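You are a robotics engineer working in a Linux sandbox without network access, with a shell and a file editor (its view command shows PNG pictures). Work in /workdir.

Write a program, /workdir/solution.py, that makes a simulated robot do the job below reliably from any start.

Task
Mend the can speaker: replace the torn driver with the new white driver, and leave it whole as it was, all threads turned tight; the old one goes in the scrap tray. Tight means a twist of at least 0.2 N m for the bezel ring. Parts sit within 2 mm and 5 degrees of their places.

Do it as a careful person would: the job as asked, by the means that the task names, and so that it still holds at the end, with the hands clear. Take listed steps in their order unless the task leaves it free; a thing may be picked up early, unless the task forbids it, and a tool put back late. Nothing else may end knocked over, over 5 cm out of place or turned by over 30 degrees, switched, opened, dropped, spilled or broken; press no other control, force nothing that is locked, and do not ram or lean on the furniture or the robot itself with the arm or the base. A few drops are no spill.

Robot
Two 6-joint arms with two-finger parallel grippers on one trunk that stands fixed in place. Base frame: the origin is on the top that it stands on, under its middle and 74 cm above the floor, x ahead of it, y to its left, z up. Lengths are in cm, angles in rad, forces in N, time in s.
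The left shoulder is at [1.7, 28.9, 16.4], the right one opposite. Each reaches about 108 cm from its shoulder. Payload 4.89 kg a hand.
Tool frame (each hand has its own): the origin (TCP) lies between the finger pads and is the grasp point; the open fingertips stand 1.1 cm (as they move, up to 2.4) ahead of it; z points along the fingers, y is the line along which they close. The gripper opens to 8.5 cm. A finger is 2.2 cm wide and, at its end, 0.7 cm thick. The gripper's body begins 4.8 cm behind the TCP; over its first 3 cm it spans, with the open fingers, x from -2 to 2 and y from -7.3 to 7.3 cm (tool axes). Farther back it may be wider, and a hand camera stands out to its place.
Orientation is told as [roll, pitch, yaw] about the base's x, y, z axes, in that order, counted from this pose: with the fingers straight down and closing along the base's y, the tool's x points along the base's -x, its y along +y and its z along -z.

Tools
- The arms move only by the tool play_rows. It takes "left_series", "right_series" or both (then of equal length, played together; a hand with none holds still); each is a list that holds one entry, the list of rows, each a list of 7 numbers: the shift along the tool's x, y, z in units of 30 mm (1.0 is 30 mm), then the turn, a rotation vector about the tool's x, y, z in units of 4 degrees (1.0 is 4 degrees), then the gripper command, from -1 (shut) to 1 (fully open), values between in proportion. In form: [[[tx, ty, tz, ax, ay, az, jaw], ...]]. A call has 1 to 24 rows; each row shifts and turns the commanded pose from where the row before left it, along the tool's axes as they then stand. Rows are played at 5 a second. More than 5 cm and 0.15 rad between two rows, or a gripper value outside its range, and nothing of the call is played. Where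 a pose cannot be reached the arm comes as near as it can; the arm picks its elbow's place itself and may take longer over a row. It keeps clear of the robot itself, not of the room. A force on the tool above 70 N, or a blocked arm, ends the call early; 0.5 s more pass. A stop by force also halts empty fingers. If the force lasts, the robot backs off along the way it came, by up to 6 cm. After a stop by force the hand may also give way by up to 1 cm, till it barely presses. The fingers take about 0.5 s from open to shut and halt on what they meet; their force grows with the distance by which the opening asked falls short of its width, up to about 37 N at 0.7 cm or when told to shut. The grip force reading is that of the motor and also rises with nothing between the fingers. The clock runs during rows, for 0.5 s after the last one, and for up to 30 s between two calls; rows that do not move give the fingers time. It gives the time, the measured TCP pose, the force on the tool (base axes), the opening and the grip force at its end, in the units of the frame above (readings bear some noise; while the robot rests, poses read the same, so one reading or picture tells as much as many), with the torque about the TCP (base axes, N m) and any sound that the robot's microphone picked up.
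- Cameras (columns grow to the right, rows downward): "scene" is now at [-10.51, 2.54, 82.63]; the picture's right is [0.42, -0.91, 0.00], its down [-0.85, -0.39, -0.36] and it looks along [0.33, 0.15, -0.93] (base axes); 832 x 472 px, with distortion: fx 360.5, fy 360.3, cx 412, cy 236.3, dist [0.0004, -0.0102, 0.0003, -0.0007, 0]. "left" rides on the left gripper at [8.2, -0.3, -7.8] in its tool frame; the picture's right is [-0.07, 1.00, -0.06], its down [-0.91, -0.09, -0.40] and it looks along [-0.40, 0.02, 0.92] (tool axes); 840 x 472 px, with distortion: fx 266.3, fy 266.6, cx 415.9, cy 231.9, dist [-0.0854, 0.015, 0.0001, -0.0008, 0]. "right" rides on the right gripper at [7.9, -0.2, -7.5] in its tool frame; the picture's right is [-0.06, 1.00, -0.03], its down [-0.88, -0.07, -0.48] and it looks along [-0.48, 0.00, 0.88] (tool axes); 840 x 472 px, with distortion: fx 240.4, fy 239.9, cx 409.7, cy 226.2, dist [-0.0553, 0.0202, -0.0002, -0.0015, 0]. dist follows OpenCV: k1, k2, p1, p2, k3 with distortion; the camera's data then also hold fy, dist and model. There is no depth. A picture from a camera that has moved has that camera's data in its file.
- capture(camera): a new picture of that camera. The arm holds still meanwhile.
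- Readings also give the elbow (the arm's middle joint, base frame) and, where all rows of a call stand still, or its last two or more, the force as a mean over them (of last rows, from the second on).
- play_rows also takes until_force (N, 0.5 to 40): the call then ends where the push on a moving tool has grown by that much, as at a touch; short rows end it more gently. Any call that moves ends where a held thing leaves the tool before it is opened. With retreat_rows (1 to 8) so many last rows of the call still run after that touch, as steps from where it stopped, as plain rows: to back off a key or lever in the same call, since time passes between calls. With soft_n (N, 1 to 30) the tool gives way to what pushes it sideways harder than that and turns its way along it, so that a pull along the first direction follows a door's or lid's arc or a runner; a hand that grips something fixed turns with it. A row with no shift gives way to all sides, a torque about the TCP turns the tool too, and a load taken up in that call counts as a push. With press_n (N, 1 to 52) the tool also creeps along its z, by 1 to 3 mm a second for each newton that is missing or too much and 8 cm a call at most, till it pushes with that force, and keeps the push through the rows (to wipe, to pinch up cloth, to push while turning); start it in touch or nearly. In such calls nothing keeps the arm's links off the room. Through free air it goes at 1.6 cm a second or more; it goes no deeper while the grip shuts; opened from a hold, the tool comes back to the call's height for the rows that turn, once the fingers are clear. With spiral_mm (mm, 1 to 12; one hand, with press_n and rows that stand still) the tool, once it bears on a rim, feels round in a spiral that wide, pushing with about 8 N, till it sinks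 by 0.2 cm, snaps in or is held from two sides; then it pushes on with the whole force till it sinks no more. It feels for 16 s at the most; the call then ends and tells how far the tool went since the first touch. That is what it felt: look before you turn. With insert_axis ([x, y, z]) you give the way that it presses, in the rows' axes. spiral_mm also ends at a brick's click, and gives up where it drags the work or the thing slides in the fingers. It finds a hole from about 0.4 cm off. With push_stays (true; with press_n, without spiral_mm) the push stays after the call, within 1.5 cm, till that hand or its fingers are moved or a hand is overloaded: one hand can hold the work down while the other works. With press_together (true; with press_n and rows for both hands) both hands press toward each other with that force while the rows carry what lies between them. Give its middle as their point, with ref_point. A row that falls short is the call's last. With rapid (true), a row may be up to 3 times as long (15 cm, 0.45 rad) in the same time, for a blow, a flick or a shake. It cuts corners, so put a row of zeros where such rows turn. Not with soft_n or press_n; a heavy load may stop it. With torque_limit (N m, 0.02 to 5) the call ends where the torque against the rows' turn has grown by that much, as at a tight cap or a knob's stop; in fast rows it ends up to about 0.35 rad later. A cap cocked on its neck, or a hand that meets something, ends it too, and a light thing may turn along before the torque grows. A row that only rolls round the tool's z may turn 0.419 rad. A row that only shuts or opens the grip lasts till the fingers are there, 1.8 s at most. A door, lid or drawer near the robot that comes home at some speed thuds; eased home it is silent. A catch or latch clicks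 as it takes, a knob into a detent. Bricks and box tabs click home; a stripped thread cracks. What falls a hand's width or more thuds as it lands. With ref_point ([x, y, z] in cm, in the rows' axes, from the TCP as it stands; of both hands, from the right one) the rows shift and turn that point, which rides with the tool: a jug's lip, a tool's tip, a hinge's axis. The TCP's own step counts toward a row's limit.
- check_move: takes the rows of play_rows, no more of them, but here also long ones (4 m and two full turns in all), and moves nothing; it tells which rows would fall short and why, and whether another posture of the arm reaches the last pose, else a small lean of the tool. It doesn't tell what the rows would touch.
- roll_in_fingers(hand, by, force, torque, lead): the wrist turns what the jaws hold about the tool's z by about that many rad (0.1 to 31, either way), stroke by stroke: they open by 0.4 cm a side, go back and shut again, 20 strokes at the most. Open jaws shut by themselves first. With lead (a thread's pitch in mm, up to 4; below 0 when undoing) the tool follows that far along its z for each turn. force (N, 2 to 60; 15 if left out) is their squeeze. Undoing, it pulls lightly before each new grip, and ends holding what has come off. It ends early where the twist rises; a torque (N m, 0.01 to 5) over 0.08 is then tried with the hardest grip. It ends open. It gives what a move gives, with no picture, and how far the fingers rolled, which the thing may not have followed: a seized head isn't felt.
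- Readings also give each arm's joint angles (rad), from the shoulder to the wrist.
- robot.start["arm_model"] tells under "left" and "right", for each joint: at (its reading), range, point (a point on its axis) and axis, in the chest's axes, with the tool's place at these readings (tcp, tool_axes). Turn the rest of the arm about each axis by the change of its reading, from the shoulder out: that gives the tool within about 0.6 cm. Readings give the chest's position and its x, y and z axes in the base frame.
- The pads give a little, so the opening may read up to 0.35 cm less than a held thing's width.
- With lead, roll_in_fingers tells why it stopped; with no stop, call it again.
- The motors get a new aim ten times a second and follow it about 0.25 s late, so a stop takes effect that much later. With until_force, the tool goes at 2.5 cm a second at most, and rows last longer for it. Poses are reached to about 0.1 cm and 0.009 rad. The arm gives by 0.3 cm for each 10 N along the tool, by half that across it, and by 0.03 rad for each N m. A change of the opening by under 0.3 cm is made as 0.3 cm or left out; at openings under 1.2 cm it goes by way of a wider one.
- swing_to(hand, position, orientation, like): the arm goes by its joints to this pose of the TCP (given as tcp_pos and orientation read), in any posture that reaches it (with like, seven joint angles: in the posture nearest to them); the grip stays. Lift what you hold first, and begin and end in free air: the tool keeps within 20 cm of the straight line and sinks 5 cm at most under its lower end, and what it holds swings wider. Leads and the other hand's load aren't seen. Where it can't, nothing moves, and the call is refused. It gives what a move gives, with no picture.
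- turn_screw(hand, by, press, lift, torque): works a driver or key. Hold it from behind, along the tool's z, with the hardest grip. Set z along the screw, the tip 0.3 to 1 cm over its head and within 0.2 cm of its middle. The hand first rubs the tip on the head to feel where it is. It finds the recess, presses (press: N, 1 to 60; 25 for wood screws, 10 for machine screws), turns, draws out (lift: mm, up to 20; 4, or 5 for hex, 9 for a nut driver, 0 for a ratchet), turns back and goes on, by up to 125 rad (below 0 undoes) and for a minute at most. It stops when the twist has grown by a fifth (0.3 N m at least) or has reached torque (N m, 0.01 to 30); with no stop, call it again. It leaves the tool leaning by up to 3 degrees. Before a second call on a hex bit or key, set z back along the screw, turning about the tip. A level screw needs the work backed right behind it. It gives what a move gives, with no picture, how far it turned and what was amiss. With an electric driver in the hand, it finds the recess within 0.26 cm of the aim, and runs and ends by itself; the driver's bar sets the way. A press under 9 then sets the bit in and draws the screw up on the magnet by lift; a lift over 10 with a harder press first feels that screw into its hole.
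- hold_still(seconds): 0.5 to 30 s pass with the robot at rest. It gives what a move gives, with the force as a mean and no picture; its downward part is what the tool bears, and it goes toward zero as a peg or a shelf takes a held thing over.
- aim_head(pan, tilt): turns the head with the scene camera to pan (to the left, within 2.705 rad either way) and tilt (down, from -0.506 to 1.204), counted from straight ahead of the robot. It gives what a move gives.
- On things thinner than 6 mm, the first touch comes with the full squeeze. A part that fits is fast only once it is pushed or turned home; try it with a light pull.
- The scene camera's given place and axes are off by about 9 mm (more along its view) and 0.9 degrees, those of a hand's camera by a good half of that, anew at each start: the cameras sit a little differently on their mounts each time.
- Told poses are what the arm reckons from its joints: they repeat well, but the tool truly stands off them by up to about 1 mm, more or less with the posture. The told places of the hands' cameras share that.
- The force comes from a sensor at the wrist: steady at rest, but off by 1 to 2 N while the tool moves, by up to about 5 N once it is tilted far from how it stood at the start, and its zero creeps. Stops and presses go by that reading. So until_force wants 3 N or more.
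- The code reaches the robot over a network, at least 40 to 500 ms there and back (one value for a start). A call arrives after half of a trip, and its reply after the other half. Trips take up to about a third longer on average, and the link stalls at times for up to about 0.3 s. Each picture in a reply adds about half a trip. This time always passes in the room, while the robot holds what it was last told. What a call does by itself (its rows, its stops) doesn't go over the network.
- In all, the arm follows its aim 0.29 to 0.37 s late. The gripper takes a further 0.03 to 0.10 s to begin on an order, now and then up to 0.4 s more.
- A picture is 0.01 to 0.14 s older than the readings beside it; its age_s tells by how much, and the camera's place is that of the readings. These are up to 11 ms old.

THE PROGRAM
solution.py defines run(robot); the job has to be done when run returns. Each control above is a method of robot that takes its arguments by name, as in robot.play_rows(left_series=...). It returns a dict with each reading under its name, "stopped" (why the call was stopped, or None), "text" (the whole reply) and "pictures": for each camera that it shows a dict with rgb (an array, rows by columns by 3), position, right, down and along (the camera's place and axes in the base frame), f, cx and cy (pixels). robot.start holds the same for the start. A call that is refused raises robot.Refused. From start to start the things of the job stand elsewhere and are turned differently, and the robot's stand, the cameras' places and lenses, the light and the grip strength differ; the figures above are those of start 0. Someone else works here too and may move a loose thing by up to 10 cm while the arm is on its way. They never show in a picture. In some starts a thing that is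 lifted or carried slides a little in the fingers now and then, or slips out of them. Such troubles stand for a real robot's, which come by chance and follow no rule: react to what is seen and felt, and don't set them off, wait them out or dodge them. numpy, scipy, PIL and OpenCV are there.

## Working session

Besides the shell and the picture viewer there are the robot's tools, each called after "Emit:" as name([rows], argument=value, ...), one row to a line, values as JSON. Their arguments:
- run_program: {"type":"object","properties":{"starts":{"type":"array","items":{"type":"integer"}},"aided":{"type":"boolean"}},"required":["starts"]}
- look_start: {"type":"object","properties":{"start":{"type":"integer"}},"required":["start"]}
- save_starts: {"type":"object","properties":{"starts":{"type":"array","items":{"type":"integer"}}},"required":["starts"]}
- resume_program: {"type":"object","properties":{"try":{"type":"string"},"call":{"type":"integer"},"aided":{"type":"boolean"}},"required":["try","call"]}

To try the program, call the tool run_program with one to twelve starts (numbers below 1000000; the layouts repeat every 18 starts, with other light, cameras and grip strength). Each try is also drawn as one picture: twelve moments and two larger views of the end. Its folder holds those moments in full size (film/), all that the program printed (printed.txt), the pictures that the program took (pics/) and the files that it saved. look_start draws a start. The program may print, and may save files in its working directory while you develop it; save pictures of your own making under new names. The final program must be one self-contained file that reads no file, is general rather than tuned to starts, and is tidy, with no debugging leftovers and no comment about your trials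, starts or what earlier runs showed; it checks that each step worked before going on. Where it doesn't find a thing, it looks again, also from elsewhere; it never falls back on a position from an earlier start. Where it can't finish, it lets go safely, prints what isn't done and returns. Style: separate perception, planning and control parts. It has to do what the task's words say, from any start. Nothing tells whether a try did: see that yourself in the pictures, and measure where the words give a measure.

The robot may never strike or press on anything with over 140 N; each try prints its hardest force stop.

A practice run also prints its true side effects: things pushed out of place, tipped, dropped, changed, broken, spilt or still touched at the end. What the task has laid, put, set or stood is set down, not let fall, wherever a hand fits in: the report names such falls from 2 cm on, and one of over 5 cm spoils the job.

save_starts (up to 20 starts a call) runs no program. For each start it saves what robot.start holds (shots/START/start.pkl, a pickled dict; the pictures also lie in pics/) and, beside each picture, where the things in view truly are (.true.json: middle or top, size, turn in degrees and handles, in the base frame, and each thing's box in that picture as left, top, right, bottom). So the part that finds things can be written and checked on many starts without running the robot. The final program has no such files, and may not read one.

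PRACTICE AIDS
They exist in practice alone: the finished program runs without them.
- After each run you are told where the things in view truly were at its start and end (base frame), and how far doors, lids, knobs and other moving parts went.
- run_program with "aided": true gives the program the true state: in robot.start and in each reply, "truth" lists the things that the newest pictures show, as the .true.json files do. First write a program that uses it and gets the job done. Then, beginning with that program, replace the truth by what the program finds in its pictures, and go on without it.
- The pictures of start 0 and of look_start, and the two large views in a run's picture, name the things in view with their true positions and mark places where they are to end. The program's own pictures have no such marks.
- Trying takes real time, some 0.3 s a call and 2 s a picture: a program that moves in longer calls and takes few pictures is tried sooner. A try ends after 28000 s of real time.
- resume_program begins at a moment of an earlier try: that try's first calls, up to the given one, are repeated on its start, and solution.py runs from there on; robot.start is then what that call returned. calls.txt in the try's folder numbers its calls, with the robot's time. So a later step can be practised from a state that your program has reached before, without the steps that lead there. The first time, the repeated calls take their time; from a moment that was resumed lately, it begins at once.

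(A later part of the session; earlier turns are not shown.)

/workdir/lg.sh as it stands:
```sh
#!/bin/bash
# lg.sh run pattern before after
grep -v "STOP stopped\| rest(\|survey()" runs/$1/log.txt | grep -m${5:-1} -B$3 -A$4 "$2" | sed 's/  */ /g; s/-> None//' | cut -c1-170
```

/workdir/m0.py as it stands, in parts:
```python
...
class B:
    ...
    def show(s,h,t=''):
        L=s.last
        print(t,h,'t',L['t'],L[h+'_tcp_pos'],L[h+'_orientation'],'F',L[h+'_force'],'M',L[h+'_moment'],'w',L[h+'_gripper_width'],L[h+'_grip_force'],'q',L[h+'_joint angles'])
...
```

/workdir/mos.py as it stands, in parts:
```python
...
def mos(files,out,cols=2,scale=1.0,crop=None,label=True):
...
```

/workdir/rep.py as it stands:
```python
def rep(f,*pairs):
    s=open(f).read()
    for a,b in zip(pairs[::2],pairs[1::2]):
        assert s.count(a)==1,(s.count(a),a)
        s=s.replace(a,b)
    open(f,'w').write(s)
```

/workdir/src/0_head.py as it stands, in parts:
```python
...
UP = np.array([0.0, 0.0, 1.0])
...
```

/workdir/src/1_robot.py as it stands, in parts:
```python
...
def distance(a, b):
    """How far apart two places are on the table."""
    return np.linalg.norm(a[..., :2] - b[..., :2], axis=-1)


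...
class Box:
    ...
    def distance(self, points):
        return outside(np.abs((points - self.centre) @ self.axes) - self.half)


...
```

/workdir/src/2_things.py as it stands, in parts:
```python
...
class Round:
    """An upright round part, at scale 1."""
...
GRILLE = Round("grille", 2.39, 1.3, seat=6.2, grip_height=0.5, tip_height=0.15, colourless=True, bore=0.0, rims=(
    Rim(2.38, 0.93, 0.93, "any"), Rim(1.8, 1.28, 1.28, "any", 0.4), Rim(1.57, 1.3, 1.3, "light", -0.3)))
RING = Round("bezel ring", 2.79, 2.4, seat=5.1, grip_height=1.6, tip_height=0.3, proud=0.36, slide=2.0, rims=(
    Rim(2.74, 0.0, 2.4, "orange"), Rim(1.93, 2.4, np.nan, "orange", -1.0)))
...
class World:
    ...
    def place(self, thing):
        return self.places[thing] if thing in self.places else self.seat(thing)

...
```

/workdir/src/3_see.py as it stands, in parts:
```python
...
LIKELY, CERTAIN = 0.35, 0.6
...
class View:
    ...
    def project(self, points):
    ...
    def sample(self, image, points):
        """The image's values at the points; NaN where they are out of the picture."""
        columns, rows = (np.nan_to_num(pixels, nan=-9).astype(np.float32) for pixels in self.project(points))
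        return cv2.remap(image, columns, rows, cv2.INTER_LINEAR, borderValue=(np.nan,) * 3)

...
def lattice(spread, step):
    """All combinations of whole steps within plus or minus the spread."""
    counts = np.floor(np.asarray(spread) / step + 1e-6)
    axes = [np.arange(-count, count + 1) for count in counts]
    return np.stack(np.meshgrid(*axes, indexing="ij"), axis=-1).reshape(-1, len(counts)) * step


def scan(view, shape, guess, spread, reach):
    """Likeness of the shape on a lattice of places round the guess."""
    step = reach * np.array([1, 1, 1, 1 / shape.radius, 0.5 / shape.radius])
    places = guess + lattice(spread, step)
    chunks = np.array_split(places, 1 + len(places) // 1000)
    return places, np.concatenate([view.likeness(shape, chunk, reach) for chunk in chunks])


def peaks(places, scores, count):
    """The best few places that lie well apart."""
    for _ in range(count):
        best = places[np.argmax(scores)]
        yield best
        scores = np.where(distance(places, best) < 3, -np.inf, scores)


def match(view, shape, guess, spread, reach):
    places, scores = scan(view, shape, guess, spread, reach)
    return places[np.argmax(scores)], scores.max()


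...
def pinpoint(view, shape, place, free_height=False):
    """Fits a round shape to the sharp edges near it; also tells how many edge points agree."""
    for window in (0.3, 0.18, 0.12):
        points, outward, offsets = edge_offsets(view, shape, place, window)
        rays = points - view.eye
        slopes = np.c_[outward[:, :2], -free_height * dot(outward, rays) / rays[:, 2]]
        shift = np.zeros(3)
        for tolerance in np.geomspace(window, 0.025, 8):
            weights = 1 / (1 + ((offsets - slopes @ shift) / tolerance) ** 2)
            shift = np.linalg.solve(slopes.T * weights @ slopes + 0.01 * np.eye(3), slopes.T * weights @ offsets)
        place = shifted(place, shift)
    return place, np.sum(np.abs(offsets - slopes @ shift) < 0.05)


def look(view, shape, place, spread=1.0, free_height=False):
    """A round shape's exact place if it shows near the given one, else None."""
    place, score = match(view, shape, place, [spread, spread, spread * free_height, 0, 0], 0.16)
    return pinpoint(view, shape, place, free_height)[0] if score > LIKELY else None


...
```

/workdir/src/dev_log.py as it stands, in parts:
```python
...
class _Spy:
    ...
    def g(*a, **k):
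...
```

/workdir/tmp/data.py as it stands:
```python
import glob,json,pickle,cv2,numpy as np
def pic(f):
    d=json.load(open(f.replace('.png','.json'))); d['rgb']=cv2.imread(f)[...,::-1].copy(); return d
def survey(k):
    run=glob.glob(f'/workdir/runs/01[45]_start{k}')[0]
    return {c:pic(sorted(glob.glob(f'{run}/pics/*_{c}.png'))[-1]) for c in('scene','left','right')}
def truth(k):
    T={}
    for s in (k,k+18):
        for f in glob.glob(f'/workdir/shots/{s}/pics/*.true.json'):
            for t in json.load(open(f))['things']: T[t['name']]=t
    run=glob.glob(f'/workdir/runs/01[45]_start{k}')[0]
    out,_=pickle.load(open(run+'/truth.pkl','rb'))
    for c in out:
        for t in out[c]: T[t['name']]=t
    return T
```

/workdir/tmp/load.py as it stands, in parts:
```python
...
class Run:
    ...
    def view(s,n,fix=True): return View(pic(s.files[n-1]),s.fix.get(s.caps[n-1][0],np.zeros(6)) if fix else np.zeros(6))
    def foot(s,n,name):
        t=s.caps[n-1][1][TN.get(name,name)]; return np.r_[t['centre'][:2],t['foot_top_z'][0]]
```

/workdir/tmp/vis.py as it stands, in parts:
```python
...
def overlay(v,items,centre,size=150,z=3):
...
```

```bash
cd /workdir && cat tmp/vis.py mos.py | head -40; cat > tmp/t7.py <<'EOF'
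exec(open('tmp/load.py').read())
r=Run('036_start129'); v=r.view(30); im=v.lens['rgb'].copy()
x,y=v.project(np.array([[11,8.7,2.6],[24.1,4,2.6]]))
for a,b in zip(x,y): cv2.circle(im,(int(a),int(b)),25,(255,0,0),1)
r2=Run('036_start127'); im2=r2.view(37).lens['rgb']
cv2.imwrite('tmp/a.png',np.vstack([im,im2])[...,::-1])
EOF
python3 tmp/t7.py
```

```text
import cv2,numpy as np
def overlay(v,items,centre,size=150,z=3):
    x,y=v.project(np.array(centre,float)); x=int(x);y=int(y)
    M=np.array([[z,0,-z*(x-size//2)],[0,z,-z*(y-size//2)]],float)
    im=cv2.warpAffine(np.ascontiguousarray(v.lens['rgb'][...,::-1]),M,(int(size*z),int(size*z)),flags=cv2.INTER_CUBIC)
    for shape,p in items:
        for pts,_,cue,w in shape.edges(p[None],v.eye,48):
            for a,b in zip(*v.project(pts[0])):
                if np.isfinite(a): cv2.circle(im,tuple((M@[a,b,1]*8).astype(int)),7,(0,255,0) if w>0 else (255,0,255),-1,cv2.LINE_AA,3)
    return im
import sys,cv2,numpy as np
def mos(files,out,cols=2,scale=1.0,crop=None,label=True):
    ims=[]
    for f in files:
        im=cv2.imread(f) if isinstance(f,str) else f
        if crop: im=im[crop[1]:crop[3],crop[0]:crop[2]]
        im=cv2.resize(im,None,fx=scale,fy=scale,interpolation=cv2.INTER_CUBIC if scale>1 else cv2.INTER_AREA)
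        if label and isinstance(f,str): cv2.putText(im,f[-34:],(3,12),0,0.4,(0,255,255),1)
        ims.append(im)
    h=max(i.shape[0] for i in ims);w=max(i.shape[1] for i in ims)
    rows=(len(ims)+cols-1)//cols
    M=np.zeros((rows*h,cols*w,3),np.uint8)
    for k,i in enumerate(ims): M[k//cols*h:k//cols*h+i.shape[0],k%cols*w:k%cols*w+i.shape[1]]=i
    cv2.imwrite(out,M)
if __name__=='__main__':
    mos(sys.argv[4:],sys.argv[1],int(sys.argv[2]),float(sys.argv[3]))
```

View /workdir/tmp/a.png

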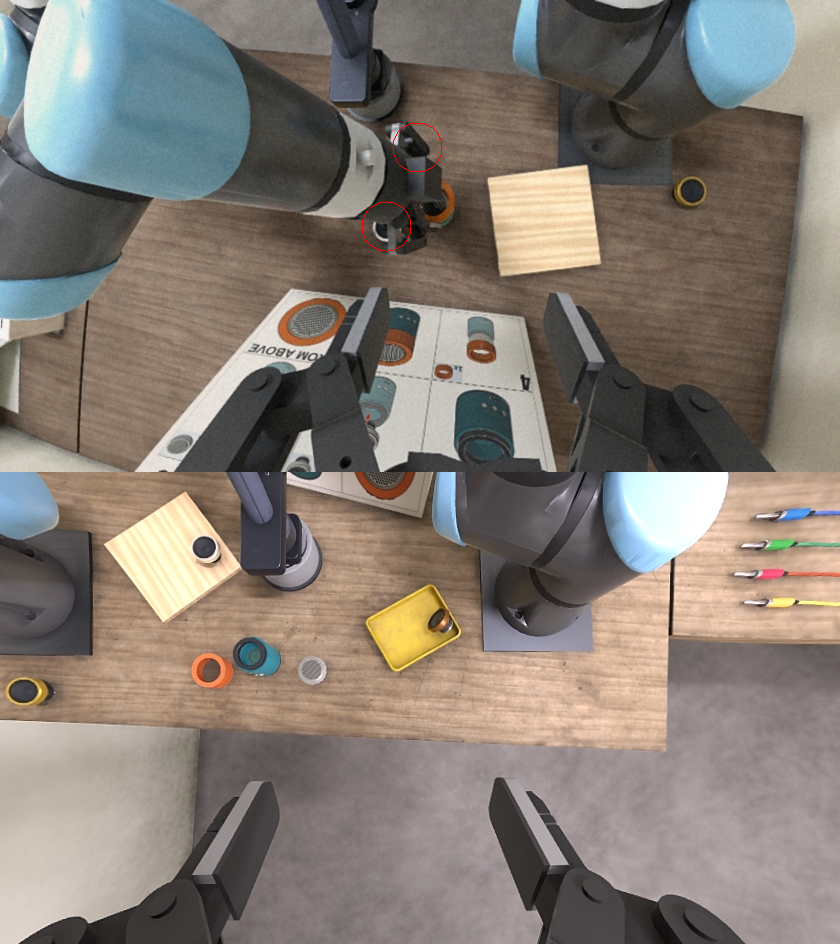

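```bash
cd /workdir && ./lg.sh 036_start138 FAIL 3 12; echo; grep -A2 "check_grip()$\|lower(" runs/036_start139/log.txt | grep "look\|lower(" | sed 's/  */ /g' | tail -22;  grep -B1 -A1 "look can" runs/036_start140/log.txt | head -75 | grep "look\|mount\|FAIL" | sed 's/  */ /g'; grep "truth bezel\|Carry.*bezel" runs/036_start135/log.txt | sed 's/  */ /g'
```

```text
 334.7 #186 shut_on(left torn driver)  w 4.33 [17.05 3.97 7.31 0. -0. ] [0.1 0.1 0. ]
 336.2 #187 set_down(Carry(left* t0 0>0 [ 9.75 -18. -0.37]))
 336.2 #187 go(right [ 7. -5. 60. 1.2 0. ])  
 339.9 #188 FAIL go(left [ 9.75 -18.01 7.21 0. -0. ]) the left hand was held up (stopped in row 17 (left hand): the held thing left the tool; the commanded pose is now th
 339.9 #188 recover()
 339.9 #188 note_loss()
 339.9 #188 -> True 
 339.9 #188 withdraw()
 339.9 #188 back_off(left)
 344.2 #190 go(left [30. 16. 36. 0. 0.5])  
 345.5 #191 back_off(right)
 348.2 #192 go(right [ 30. -16. 36. -0. 0.5])  
 348.2 #193 truth torn driver [9.7, -19.4, 0.9] yaw -13.0 tilt 0
 348.2 #194 found torn driver pic 37 [ 9.83 -19.59 -0.37 0. 1. ] err [ 0.13 -0.19 -0.07]
 348.2 #194 note_places([. .] [scrap tray spares board can]) -> [] 
 348.2 #194 fit(white driver)

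 160.5 #61 lower([15.24 7.96 5.13 0.35 0.21]) -> 0.02 
 343.3 #138 lower([19.06 -0.26 2.36 1.66 -0.35]) -> 0.05 
 390.2 #163 lower([17.07 16.03 2.1 0.52 -0. ]) -> 0.02 
 436.7 #185 lower([13.44 26.88 4.66 -0.09 0. ]) -> -0.02 
 478.3 #206 look white driver pic 40 moved [-0. 0.09 0. ] err [-0.02 0. 0.2 ] score 0.97
 486.8 #209 lower([15.43 7.91 8.55 0. 0.21]) -> 0.05 
 542.5 #238 look grille pic 45 moved [-0.22 -0.07 0. ] err [-0.3 -0.09 0.06] score 0.53
 557.5 #245 lower([17.03 15.99 2.15 0.52 -0. ]) -> 0.62 
 592.7 #264 look grille pic 49 moved [-0.29 -0.04 0. ] err [-0.33 -0.07 0.12] score 0.54
 608.5 #271 lower([17.02 16.04 2.09 0.52 0.01]) -> 0.00 
 644.2 #290 look grille pic 53 moved [-0.01 0.1 0. ] err [-0.08 0.06 0.1 ] score 0.62
 655.8 #296 lower([15.03 7.84 9.01 0.52 -0. ]) -> -0.04 
 706.6 #324 look bezel ring pic 58 moved [0.03 0.01 0. ] err [0.04 0.02 0.03] score 0.89
 714.7 #327 lower([14.94 7.93 8.05 -0.52 -0. ]) -> 0.40 
 970.3 #440 lower([ 3.04 11.5 5.04 0.44 0.21]) -> 0.06 
 31.5 #13 look can pic 6 moved [-0.3 -1.38 0.26] err [ 0.5 -1.28 0.46] score 0.52
 34.9 #15 look can pic 7 moved [-0.45 -0.7 0.51] err [ 0.35 -0.6 0.71] score 0.91
 39.0 #17 look can pic 8 moved [-0.57 -0.04 -0.42] err [ 0.23 0.06 -0.22] score 0.96
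 43.5 #19 look can pic 9 moved [ 0.24 -0.16 0.15] err [ 1.04 -0.06 0.35] score 0.82
 48.0 #21 look can pic 10 moved [-0.61 0.24 -1.15] err [ 0.19 0.34 -0.95] score 0.57
 54.9 #23 look can pic 11 moved [-0.77 0.46 0.6 ] err [0.03 0.56 0.8 ] score 0.96
 74.3 #29 look can pic 12 moved [-0.96 -0.73 0.65] err [-0.16 -0.63 0.85] score 0.95
 77.5 #31 look can pic 13 moved [-0.53 -0.57 1.32] err [ 0.27 -0.47 1.52] score 0.92
 80.7 #33 look can pic 14 moved [-0.47 -0.67 0.5 ] err [ 0.33 -0.57 0.7 ] score 0.95
 109.6 #48 look can pic 20 moved [-0.3 -1.37 0.24] err [ 0.5 -1.27 0.44] score 0.54
 112.9 #50 look can pic 21 moved [-0.44 -0.7 0.5 ] err [ 0.36 -0.6 0.7 ] score 0.88
 117.2 #52 look can pic 22 moved [-0.56 -0.04 -0.4 ] err [ 0.24 0.06 -0.2 ] score 0.95
 121.8 #54 look can pic 23 moved [ 0.29 -0.17 0.11] err [ 1.09 -0.07 0.31] score 0.83
 126.2 #56 look can pic 24 moved [-0.6 0.23 -1.13] err [ 0.2 0.33 -0.93] score 0.57
 133.1 #58 look can pic 25 moved [-0.78 0.52 0.57] err [0.02 0.62 0.77] score 0.97
 152.8 #64 look can pic 26 moved [-0.34 -0.35 0.75] err [ 0.46 -0.25 0.95] score 0.95
 156.0 #66 look can pic 27 moved [-0.57 -0.56 1.3 ] err [ 0.23 -0.46 1.5 ] score 0.92
 159.1 #68 look can pic 28 moved [-0.48 -0.65 0.49] err [ 0.32 -0.55 0.69] score 0.96
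 162.2 #70 look can pic 29 moved [-0.97 -0.74 0.66] err [-0.17 -0.64 0.86] score 0.95
 165.6 #72 look can pic 30 moved [-0.75 -0.84 0.72] err [ 0.05 -0.74 0.92] score 0.96
 219.1 #84 look can pic 38 moved [ 0.09 -0.04 0. ] err [ 0.04 -0.05 -0.06] score 0.85
 255.8 #104 look can pic 41 moved [-0.1 -0.03 0. ] err [-0.02 -0.08 -0.06] score 0.97
 278.4 #115 look can pic 42 moved [-0.02 0.12 0. ] err [-0.04 0.05 -0.06] score 0.89
 459.1 #188 look can pic 46 moved [-0.07 -0.1 0. ] err [-0.07 -0.04 -0.06] score 0.84
 503.0 #209 look can pic 49 moved [0.04 0.03 0. ] err [-0.03 -0.01 -0.06] score 0.95
 614.4 #259 look can pic 56 moved [-0.02 0.01 0. ] err [-0.05 -0.01 -0.06] score 0.85
 642.6 #271 look can pic 57 moved [0.01 0.01 0. ] err [-0.03 0.01 -0.06] score 0.94
 148.0 #67 truth bezel ring [19.0, 2.1, 5.4] yaw -147.0 tilt 0
 321.0 #153 truth bezel ring [18.9, 2.1, 9.2] yaw -28.0 tilt 0
 348.2 #168 truth bezel ring [13.0, 10.1, 0.5] yaw -38.0 tilt 0
 538.6 #285 take(Carry(left t0 -70>-70 [18.85 2. 4.27]) bezel ring)
 544.9 #288 truth bezel ring [12.0, 3.6, 0.5] yaw -39.0 tilt 0
 551.2 #292 truth bezel ring [11.8, 1.4, 0.5] yaw -39.0 tilt 0
```

```bash
cd /workdir && cat > tmp/t7.py <<'EOF'
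exec(open('tmp/load.py').read())
r=Run('036_start139'); ims=[]
for l in r.looks:
    if l['name']=='grille' and l['n'] in (45,49,53):
        v=r.view(l['n']); ims+=[overlay(v,[],l['guess'][:3]+UP,130,4),overlay(v,[(GRILLE,l['guess'])],l['guess'][:3]+UP,130,4),overlay(v,[(GRILLE,l['result'])],l['guess'][:3]+UP,130,4)]
mos(ims,'tmp/a.png',3)
EOF
python3 tmp/t7.py
```

```text
(no output)
```

View /workdir/tmp/a.png

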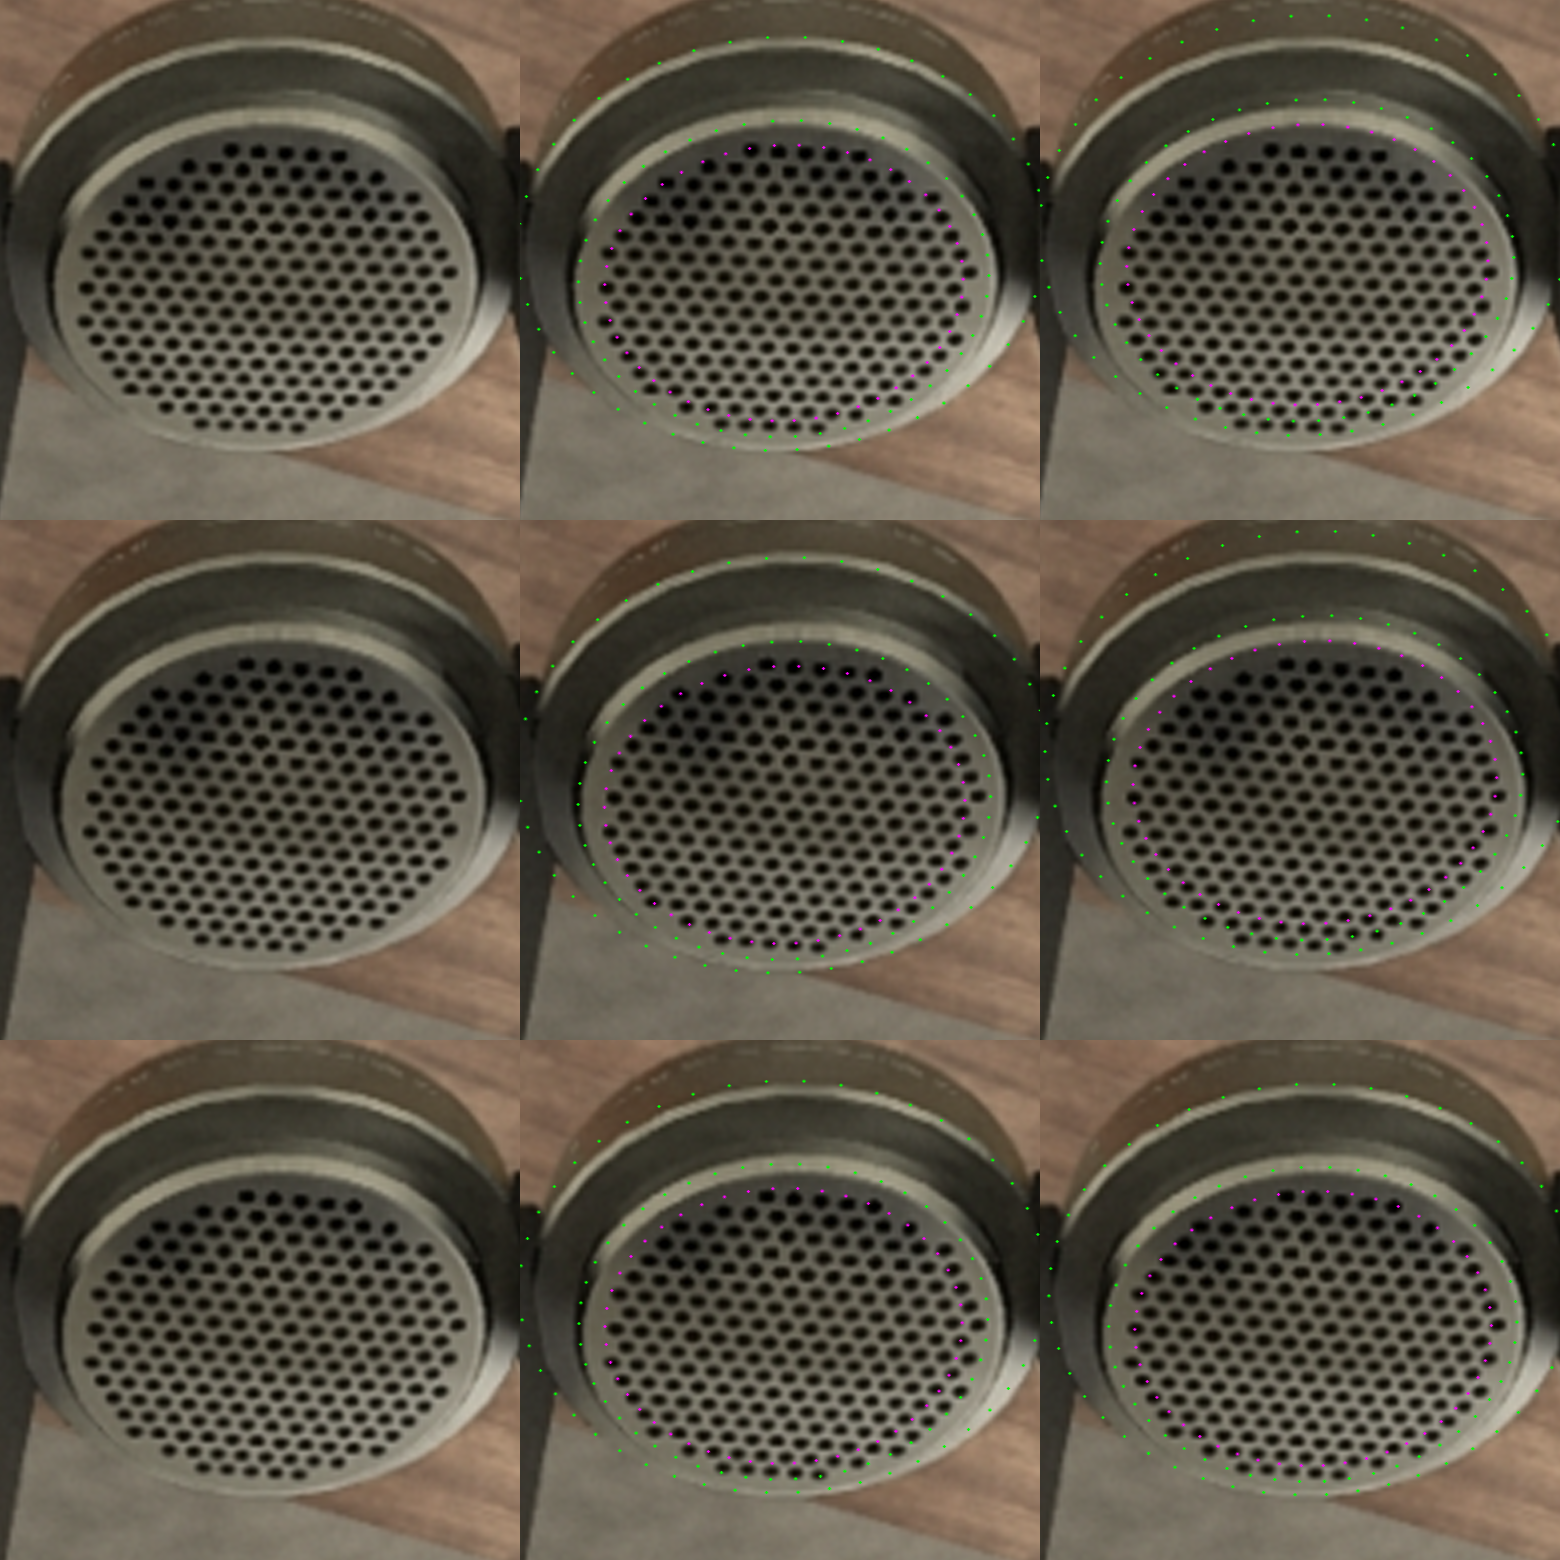

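```bash
cd /workdir && cat > tmp/t8.py <<'EOF'
exec(open('tmp/load.py').read())
def holes(view, place):
    points = place[:3] + place[4] * (GRILLE.height * UP + lattice([2.4, 2.4, 0], 0.02)).reshape(241, 241, 3)
    light = cv2.GaussianBlur(np.nan_to_num(view.sample(view.cues["light"], points)), (0, 0), 1.5)
    rise = np.min([np.roll(light, s, (0, 1)) + np.roll(light, np.negative(s), (0, 1)) - 2 * light for s in ((5, 0), (4, 4), (0, 5), (4, -4))], axis=0)
    pk = (rise == cv2.dilate(rise, np.ones((9, 9)))) & (rise > 0.3*np.percentile(rise,99))
    return points[pk], rise, light, pk
if __name__=='__main__':
  ims=[]
  for d in sorted(glob.glob('/workdir/runs/03[56]_*')):
    r=Run(d)
    for l in r.looks:
        if l['name']=='grille' and l['result'] is not None:
            v=r.view(l['n']); p=l['result'].copy(); p[2]=l['guess'][2]; H,rise,light,pk=holes(v,p); c=p[:3]
            for rad in (2.0,1.7,1.65):
                k=distance(H,c)<rad*p[4]; c=H[k].mean(axis=0)
            try: t=r.foot(l['n'],'grille')
            except KeyError: t=np.zeros(3)*np.nan
            print(d[-3:],l['n'],'d%.0f'%np.linalg.norm(v.eye-c),len(H),k.sum(),'p99 %.2f'%np.percentile(rise,99),'rg %.3f'%(np.sqrt(np.mean(distance(H[k],c)**2))/p[4]),'vs edge',(c-p[:3])[:2],'vs guess',(c-l['guess'][:3])[:2],'err',(c-t)[:2])
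            im=cv2.cvtColor(cv2.normalize(light,None,0,255,cv2.NORM_MINMAX).astype(np.uint8),8); im[cv2.dilate(pk.astype(np.uint8),np.ones((2,2)))>0]=(0,0,255); ims.append(im)
  mos(ims[:48],'tmp/a.png',8)
EOF
python3 tmp/t8.py
```

```text
112 43 d16 217 199 p99 0.85 rg 1.180 vs edge [ 0.01 -0.  ] vs guess [-0.    0.04] err [0.03 0.03]
112 44 d12 210 194 p99 1.37 rg 1.179 vs edge [0.08 0.01] vs guess [ 0.1  -0.13] err [ 0.13 -0.06]
112 44 d12 210 194 p99 1.37 rg 1.179 vs edge [0.1  0.01] vs guess [ 0.1  -0.13] err [ 0.13 -0.06]
113 43 d16 255 199 p99 0.45 rg 1.177 vs edge [0.02 0.02] vs guess [-0.02 -0.06] err [nan nan]
113 44 d13 228 199 p99 0.81 rg 1.174 vs edge [0.09 0.01] vs guess [-0.   -0.02] err [nan nan]
113 44 d13 229 199 p99 0.81 rg 1.174 vs edge [ 0.07 -0.  ] vs guess [-0.   -0.02] err [nan nan]
114 54 d16 202 198 p99 1.34 rg 1.180 vs edge [ 0.08 -0.  ] vs guess [ 0.08 -0.03] err [0.09 0.05]
114 55 d12 208 197 p99 2.24 rg 1.180 vs edge [-0.07  0.05] vs guess [0.17 0.15] err [0.15 0.09]
114 55 d12 208 198 p99 2.23 rg 1.183 vs edge [0.07 0.04] vs guess [0.16 0.15] err [0.15 0.09]
115 42 d14 210 199 p99 1.22 rg 1.178 vs edge [ 0.03 -0.  ] vs guess [ 0.05 -0.03] err [ 0.02 -0.03]
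115 43 d11 258 198 p99 1.73 rg 1.179 vs edge [ 0.08 -0.01] vs guess [0.03 0.1 ] err [ 0.03 -0.05]
115 43 d11 260 199 p99 1.74 rg 1.181 vs edge [ 0.09 -0.01] vs guess [0.03 0.11] err [ 0.03 -0.04]
116 43 d16 216 191 p99 0.49 rg 1.170 vs edge [-0.01 -0.03] vs guess [ 0.02 -0.  ] err [-0.02 -0.01]
116 44 d12 244 199 p99 0.76 rg 1.142 vs edge [-0.12 -0.01] vs guess [-0.26 -0.03] err [-0.24 -0.  ]
116 44 d12 241 199 p99 0.77 rg 1.142 vs edge [-0.02  0.  ] vs guess [-0.26 -0.03] err [-0.24 -0.  ]
116 53 d15 219 196 p99 0.80 rg 1.165 vs edge [-0.03 -0.14] vs guess [-0.    0.14] err [ 0.01 -0.07]
116 54 d12 216 182 p99 1.31 rg 1.140 vs edge [-0.71 -0.23] vs guess [ 0.33 -0.02] err [ 0.39 -0.04]
117 50 d15 203 198 p99 0.96 rg 1.179 vs edge [0.04 0.05] vs guess [ 0.06 -0.01] err [-0.    0.05]
117 51 d12 221 197 p99 1.54 rg 1.183 vs edge [0.07 0.08] vs guess [0.04 0.17] err [0.04 0.07]
117 51 d12 219 198 p99 1.54 rg 1.185 vs edge [0.08 0.06] vs guess [0.06 0.16] err [0.06 0.06]
118 45 d15 248 199 p99 0.73 rg 1.178 vs edge [0.04 0.04] vs guess [0.08 0.08] err [0.02 0.04]
118 46 d12 235 196 p99 1.06 rg 1.180 vs edge [0.07 0.1 ] vs guess [0.07 0.13] err [0.12 0.04]
118 46 d12 236 196 p99 1.06 rg 1.178 vs edge [0.04 0.04] vs guess [0.07 0.14] err [0.12 0.05]
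119 43 d14 239 192 p99 0.36 rg 1.180 vs edge [-0. -0.] vs guess [ 0.04 -0.07] err [ 0.   -0.03]
119 44 d11 240 199 p99 0.61 rg 1.180 vs edge [0.2  0.12] vs guess [ 0.14 -0.01] err [ 0.09 -0.02]
119 44 d11 234 198 p99 0.61 rg 1.180 vs edge [0.09 0.05] vs guess [ 0.14 -0.01] err [ 0.09 -0.02]
121 43 d15 235 199 p99 0.50 rg 1.178 vs edge [0.03 0.01] vs guess [0.02 0.06] err [0.05 0.05]
121 44 d11 224 199 p99 0.91 rg 1.182 vs edge [0.03 0.05] vs guess [0.06 0.02] err [0.07 0.09]
121 44 d11 223 199 p99 0.91 rg 1.182 vs edge [0.07 0.04] vs guess [0.06 0.02] err [0.07 0.09]
123 43 d15 241 199 p99 0.58 rg 1.172 vs edge [ 0.03 -0.03] vs guess [ 0.04 -0.11] err [-0.07  0.04]
123 44 d12 225 199 p99 1.06 rg 1.172 vs edge [ 0.04 -0.03] vs guess [-0.06 -0.  ] err [-0.06  0.09]
123 44 d12 227 199 p99 1.06 rg 1.172 vs edge [ 0.04 -0.11] vs guess [-0.06 -0.  ] err [-0.06  0.09]
123 45 d12 225 199 p99 1.02 rg 1.165 vs edge [ 0.03 -0.02] vs guess [ 0.06 -0.16] err [0.01 0.04]
123 45 d12 228 199 p99 1.03 rg 1.164 vs edge [ 0.07 -0.14] vs guess [ 0.06 -0.16] err [0.01 0.04]
124 44 d15 206 198 p99 1.22 rg 1.185 vs edge [ 0.09 -0.  ] vs guess [0.09 0.  ] err [ 0.03 -0.03]
124 45 d12 206 187 p99 1.88 rg 1.168 vs edge [0.11 0.  ] vs guess [0.15 0.07] err [0.1  0.04]
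125 43 d15 208 199 p99 1.00 rg 1.186 vs edge [ 0.   -0.01] vs guess [-0.03 -0.01] err [ 0.05 -0.01]
125 44 d12 216 192 p99 1.61 rg 1.179 vs edge [ 0.13 -0.03] vs guess [ 0.13 -0.02] err [ 0.18 -0.03]
126 47 d16 203 198 p99 1.67 rg 1.179 vs edge [ 0.04 -0.01] vs guess [ 0.05 -0.04] err [0.02 0.02]
126 48 d13 202 199 p99 2.43 rg 1.187 vs edge [ 0.05 -0.02] vs guess [ 0.08 -0.07] err [ 0.06 -0.06]
127 44 d15 202 199 p99 1.57 rg 1.185 vs edge [0.06 0.04] vs guess [0.01 0.11] err [-0.02  0.08]
127 45 d12 211 195 p99 2.50 rg 1.183 vs edge [0.08 0.02] vs guess [0.11 0.1 ] err [0.07 0.12]
128 46 d15 204 199 p99 0.91 rg 1.184 vs edge [0.05 0.03] vs guess [-0.05 -0.  ] err [-0.04 -0.04]
128 47 d12 218 199 p99 1.57 rg 1.190 vs edge [0.07 0.07] vs guess [0.12 0.12] err [-0.01  0.07]
129 44 d15 199 199 p99 1.28 rg 1.180 vs edge [0.04 0.03] vs guess [0.08 0.04] err [ 0.06 -0.05]
129 45 d12 213 198 p99 1.82 rg 1.184 vs edge [0.01 0.1 ] vs guess [0.03 0.1 ] err [0.08 0.01]
132 44 d16 231 191 p99 0.46 rg 1.175 vs edge [0.05 0.01] vs guess [ 0.05 -0.11] err [-0.04 -0.  ]
132 45 d13 224 193 p99 0.76 rg 1.178 vs edge [0.17 0.01] vs guess [ 0.25 -0.06] err [ 0.2  -0.01]
134 44 d15 200 199 p99 1.03 rg 1.177 vs edge [ 0.04 -0.  ] vs guess [0.05 0.07] err [-0.    0.01]
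134 45 d12 217 198 p99 1.57 rg 1.186 vs edge [ 0.11 -0.01] vs guess [ 0.09 -0.1 ] err [ 0.05 -0.02]
135 44 d14 202 199 p99 1.95 rg 1.180 vs edge [ 0.04 -0.01] vs guess [ 0.06 -0.  ] err [-0.    0.01]
135 45 d11 209 199 p99 2.67 rg 1.180 vs edge [0.08 0.01] vs guess [0.03 0.03] err [ 0.03 -0.02]
138 44 d16 201 199 p99 1.47 rg 1.186 vs edge [ 0.06 -0.05] vs guess [ 0.01 -0.02] err [0.02 0.01]
138 45 d13 219 197 p99 1.95 rg 1.186 vs edge [0.1  0.03] vs guess [0.1  0.03] err [ 0.13 -0.02]
139 44 d16 199 199 p99 2.06 rg 1.173 vs edge [0.04 0.04] vs guess [0.   0.05] err [-0.05 -0.01]
139 45 d13 210 199 p99 2.84 rg 1.179 vs edge [0.28 0.13] vs guess [0.07 0.05] err [-0.02  0.03]
139 48 d16 199 199 p99 2.05 rg 1.177 vs edge [0.04 0.05] vs guess [0.01 0.09] err [-0.01  0.  ]
139 49 d13 211 199 p99 2.90 rg 1.178 vs edge [0.27 0.12] vs guess [-0.02  0.08] err [-0.06  0.04]
139 52 d16 199 199 p99 2.08 rg 1.177 vs edge [0.03 0.06] vs guess [0.03 0.02] err [0.01 0.09]
139 53 d13 212 198 p99 2.84 rg 1.180 vs edge [0.09 0.05] vs guess [0.08 0.14] err [0.01 0.1 ]
140 60 d16 202 199 p99 2.06 rg 1.188 vs edge [0.07 0.  ] vs guess [0.07 0.17] err [ 0.01 -0.01]
140 61 d13 203 194 p99 2.90 rg 1.183 vs edge [ 0.07 -0.02] vs guess [ 0.18 -0.09] err [ 0.03 -0.11]
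```

View /workdir/tmp/a.png

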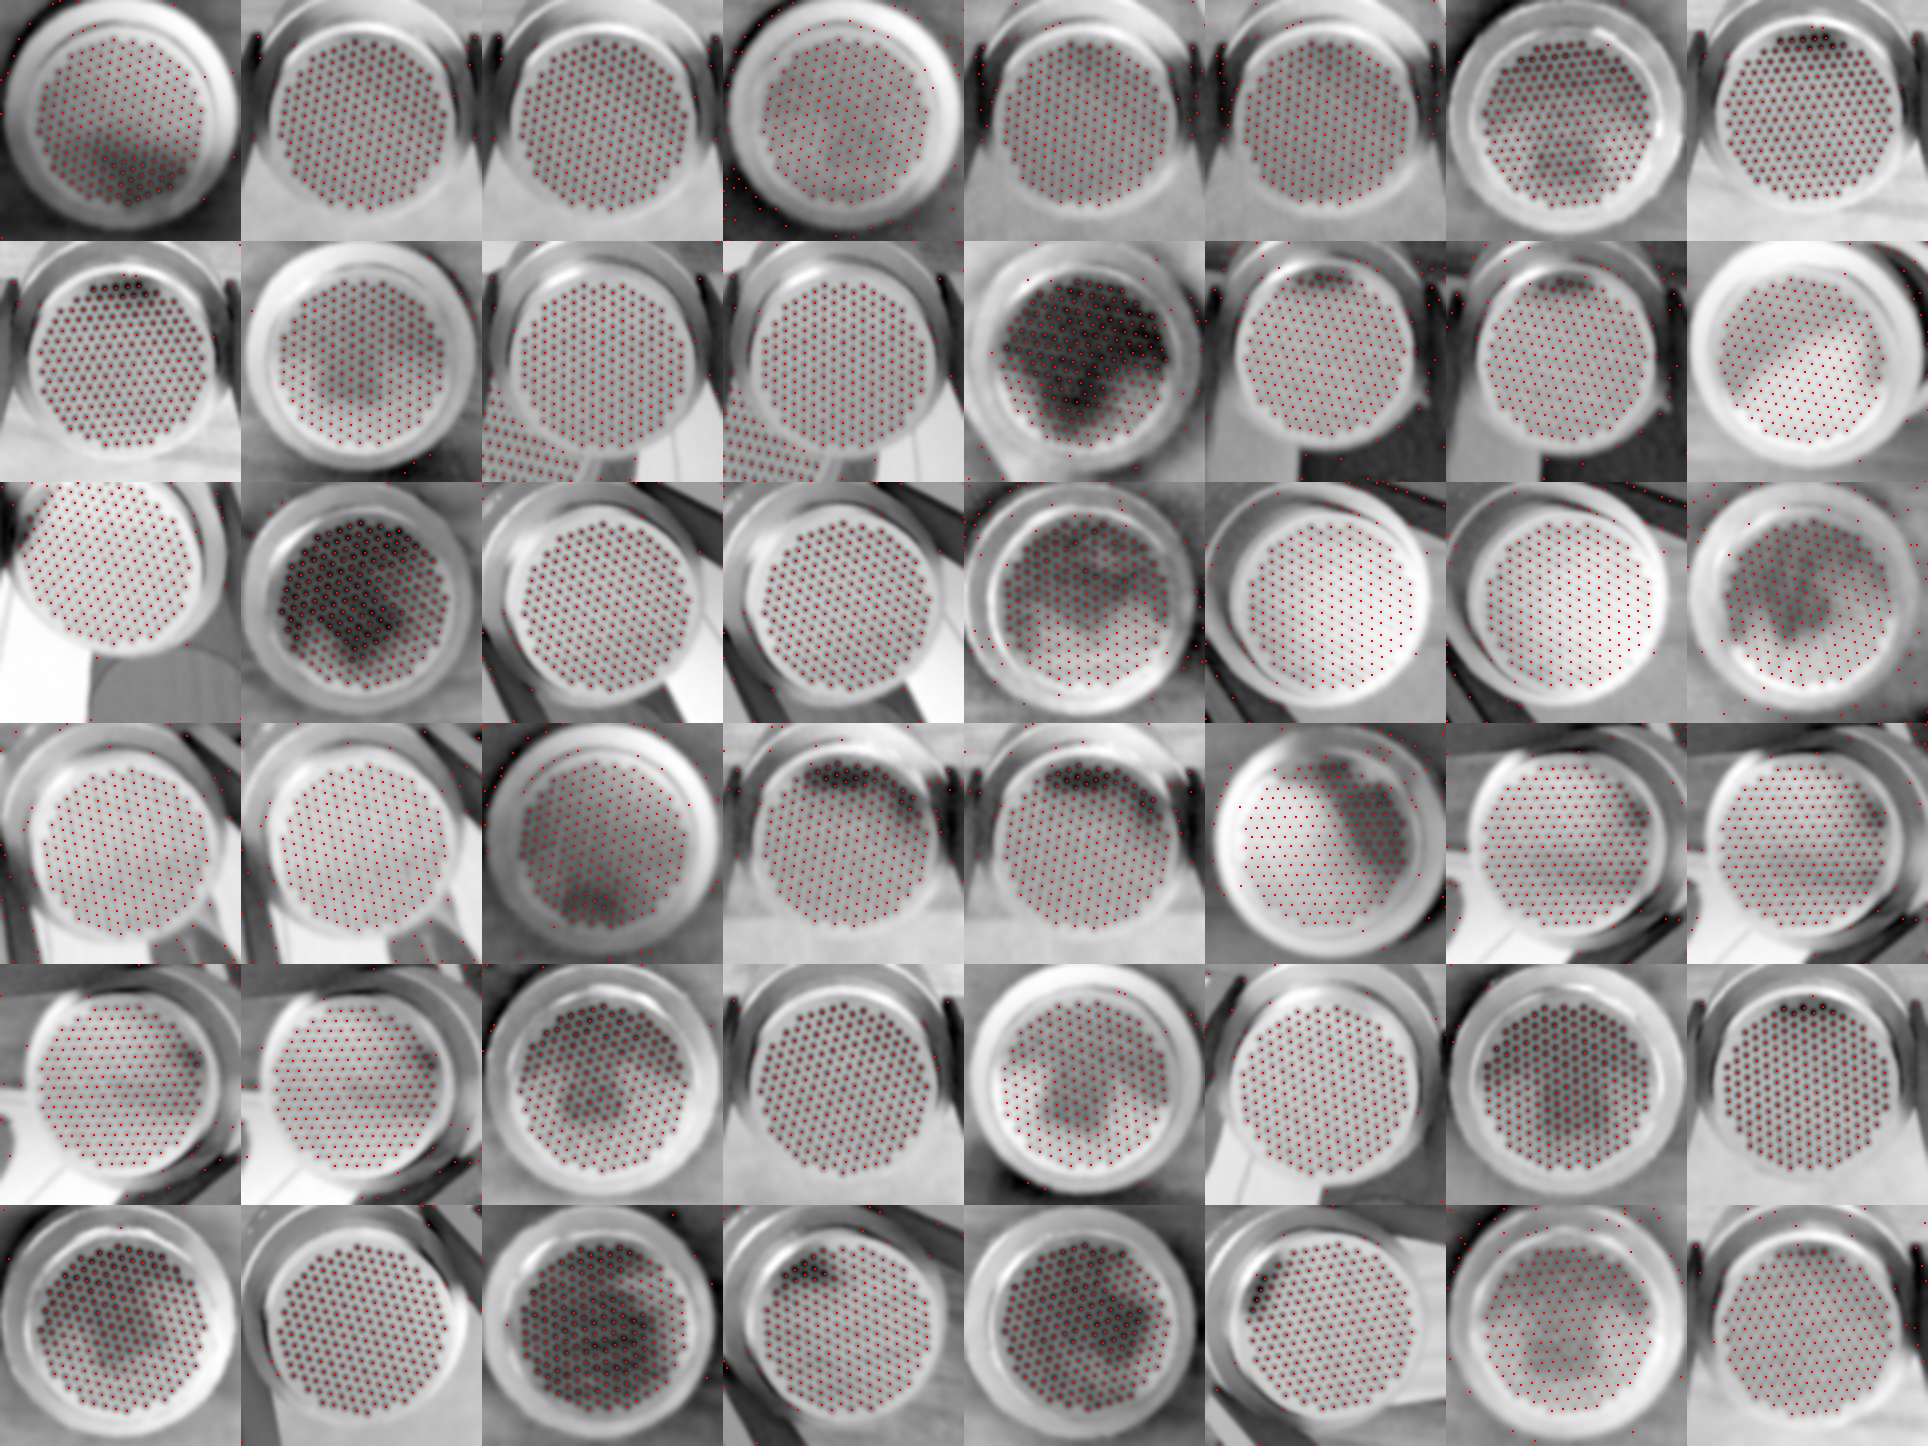

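```bash
cd /workdir && python3 - <<'EOF'
from rep import rep
rep('src/3_see.py',
'''    """Fits a round shape to the sharp edges near it; also tells how many edge points agree."""''','''    """Fits a round shape to the sharp edges near it."""''',
'''    return place, np.sum(np.abs(offsets - slopes @ shift) < 0.05)
''','''    return place


def centre_on_holes(view, place):
    """The grille's place by the middle of the holes in its face, provided that they all show."""
    points = place[:3] + place[4] * (HOLE_HEIGHT * UP + lattice([2.2, 2.2, 0], 0.02)).reshape(221, 221, 3)
    light = cv2.GaussianBlur(np.nan_to_num(view.sample(view.cues["light"], points)), (0, 0), 1.5)
    depth = np.min([np.roll(light, step, (0, 1)) + np.roll(light, -step, (0, 1)) - 2 * light
                    for step in np.array([[5, 0], [4, 4], [0, 5], [4, -4]])], axis=0)
    holes = points[(depth == cv2.dilate(depth, np.ones((9, 9)))) & (depth > 0.3 * np.percentile(depth, 99))]
    neighbours = np.sum(np.abs(distance(holes[:, None], holes) / place[4] - HOLE_PITCH) < 0.06, axis=1)
    holes = holes[(neighbours >= 3) & (distance(holes, place) < 2.0 * place[4])]
    return np.r_[holes.mean(axis=0)[:2], place[2:]] if abs(len(holes) - HOLE_COUNT) < 10 else place
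''',
'''    return pinpoint(view, shape, place, free_height)[0] if score > LIKELY else None''',
'''    if score < LIKELY:
        return None
    place = pinpoint(view, shape, place, free_height)
    return centre_on_holes(view, place) if shape is GRILLE else place''')
rep('src/2_things.py','''RING = Round(''','''HOLE_COUNT, HOLE_PITCH, HOLE_HEIGHT = 199, 0.222, 1.37
RING = Round(''')
EOF
cat > tmp/t8.py <<'EOF'
exec(open('tmp/load.py').read())
E={0:[],1:[]}
for d in sorted(glob.glob('/workdir/runs/03[456]_*')):
    r=Run(d); seen=set()
    for l in r.looks:
        if l['name']=='grille' and l['result'] is not None and l['n'] not in seen:
            seen.add(l['n']); v=r.view(l['n']); g=l['guess']; e=pinpoint(v,GRILLE,match(v,GRILLE,g,[1,1,0,0,0],.16)[0]); p=centre_on_holes(v,e)
            try: t=r.foot(l['n'],'grille')
            except KeyError: continue
            f=(p[:2]-v.eye[:2]); f/=np.linalg.norm(f); B=np.array([f,[-f[1],f[0]]]); h=int(g[2]>7)
            if p is e or distance(p,g)>.2: print(d[-3:],l['n'],p is e,B@(p-g)[:2]); continue
            E[h].append(np.r_[B@(p-g)[:2],B@(p[:2]-t[:2]),B@(p-e)[:2]])
for h in E: print(h,len(E[h]),np.mean(E[h],0),np.std(E[h],0),np.abs(E[h]).max(0))
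EOF
python3 tmp/t8.py
```

```text
116 44 False [-0.32 -0.02]
0 31 [ 0.01  0.01 -0.02  0.    0.01 -0.01] [0.04 0.06 0.04 0.04 0.02 0.03] [0.1  0.17 0.12 0.1  0.06 0.12]
1 32 [ 0.04  0.01 -0.   -0.01  0.05  0.  ] [0.06 0.07 0.08 0.06 0.06 0.02] [0.17 0.14 0.22 0.14 0.24 0.04]
```

```bash
cd /workdir && for r in runs/0{25,34,35,36}_*; do grep -B7 -A12 "FAIL.*\(not where\|did not get hold\)" $r/log.txt | grep "truth\|FAIL\|  go(.*\] *) *$" | grep -v "30\. *-\?16\." | sed "s/  */ /g; s/^/${r: -3}/" | cut -c1-120; done
```

```text
105 365.9 #193 FAIL shut_on(left white driver) the left hand did not get hold of the white driver
105 372.1 #197 truth white driver [9.6, -1.5, 0.5] yaw 113.0 tilt 0
110 349.2 #180 FAIL shut_on(left white driver) the left hand did not get hold of the white driver
110 355.3 #184 truth white driver [26.8, 17.9, 0.9] yaw -125.0 tilt 0
116 513.8 #305 truth bezel ring [21.9, -4.1, 0.8] yaw 54.0 tilt 0
116 522.3 #311 FAIL shut_on(left bezel ring) the left hand did not get hold of the bezel ring
116 528.3 #315 truth bezel ring [14.2, -5.1, 0.8] yaw 55.0 tilt 0
118 297.9 #169 FAIL shut_on(left white driver) the left hand did not get hold of the white driver
118 304.1 #173 truth white driver [24.7, -13.4, 0.8] yaw 8.0 tilt 0
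126 432.6 #216 FAIL shut_on(left white driver) the left hand did not get hold of the white driver
126 443.3 #221 truth white driver [8.9, -24.0, 2.2] yaw 176.0 tilt 0
128 401.8 #226 truth domed grille [18.9, 9.9, 0.3] yaw -117.0 tilt 0
128 401.8 #226 FAIL sight(grille) the grille is not where it was
128 406.8 #230 truth domed grille [16.0, 11.3, 0.3] yaw -117.0 tilt 0
135 544.9 #288 truth bezel ring [12.0, 3.6, 0.5] yaw -39.0 tilt 0
135 544.9 #288 FAIL sight(bezel ring) the bezel ring is not where it was
135 551.2 #292 truth bezel ring [11.8, 1.4, 0.5] yaw -39.0 tilt 0
```

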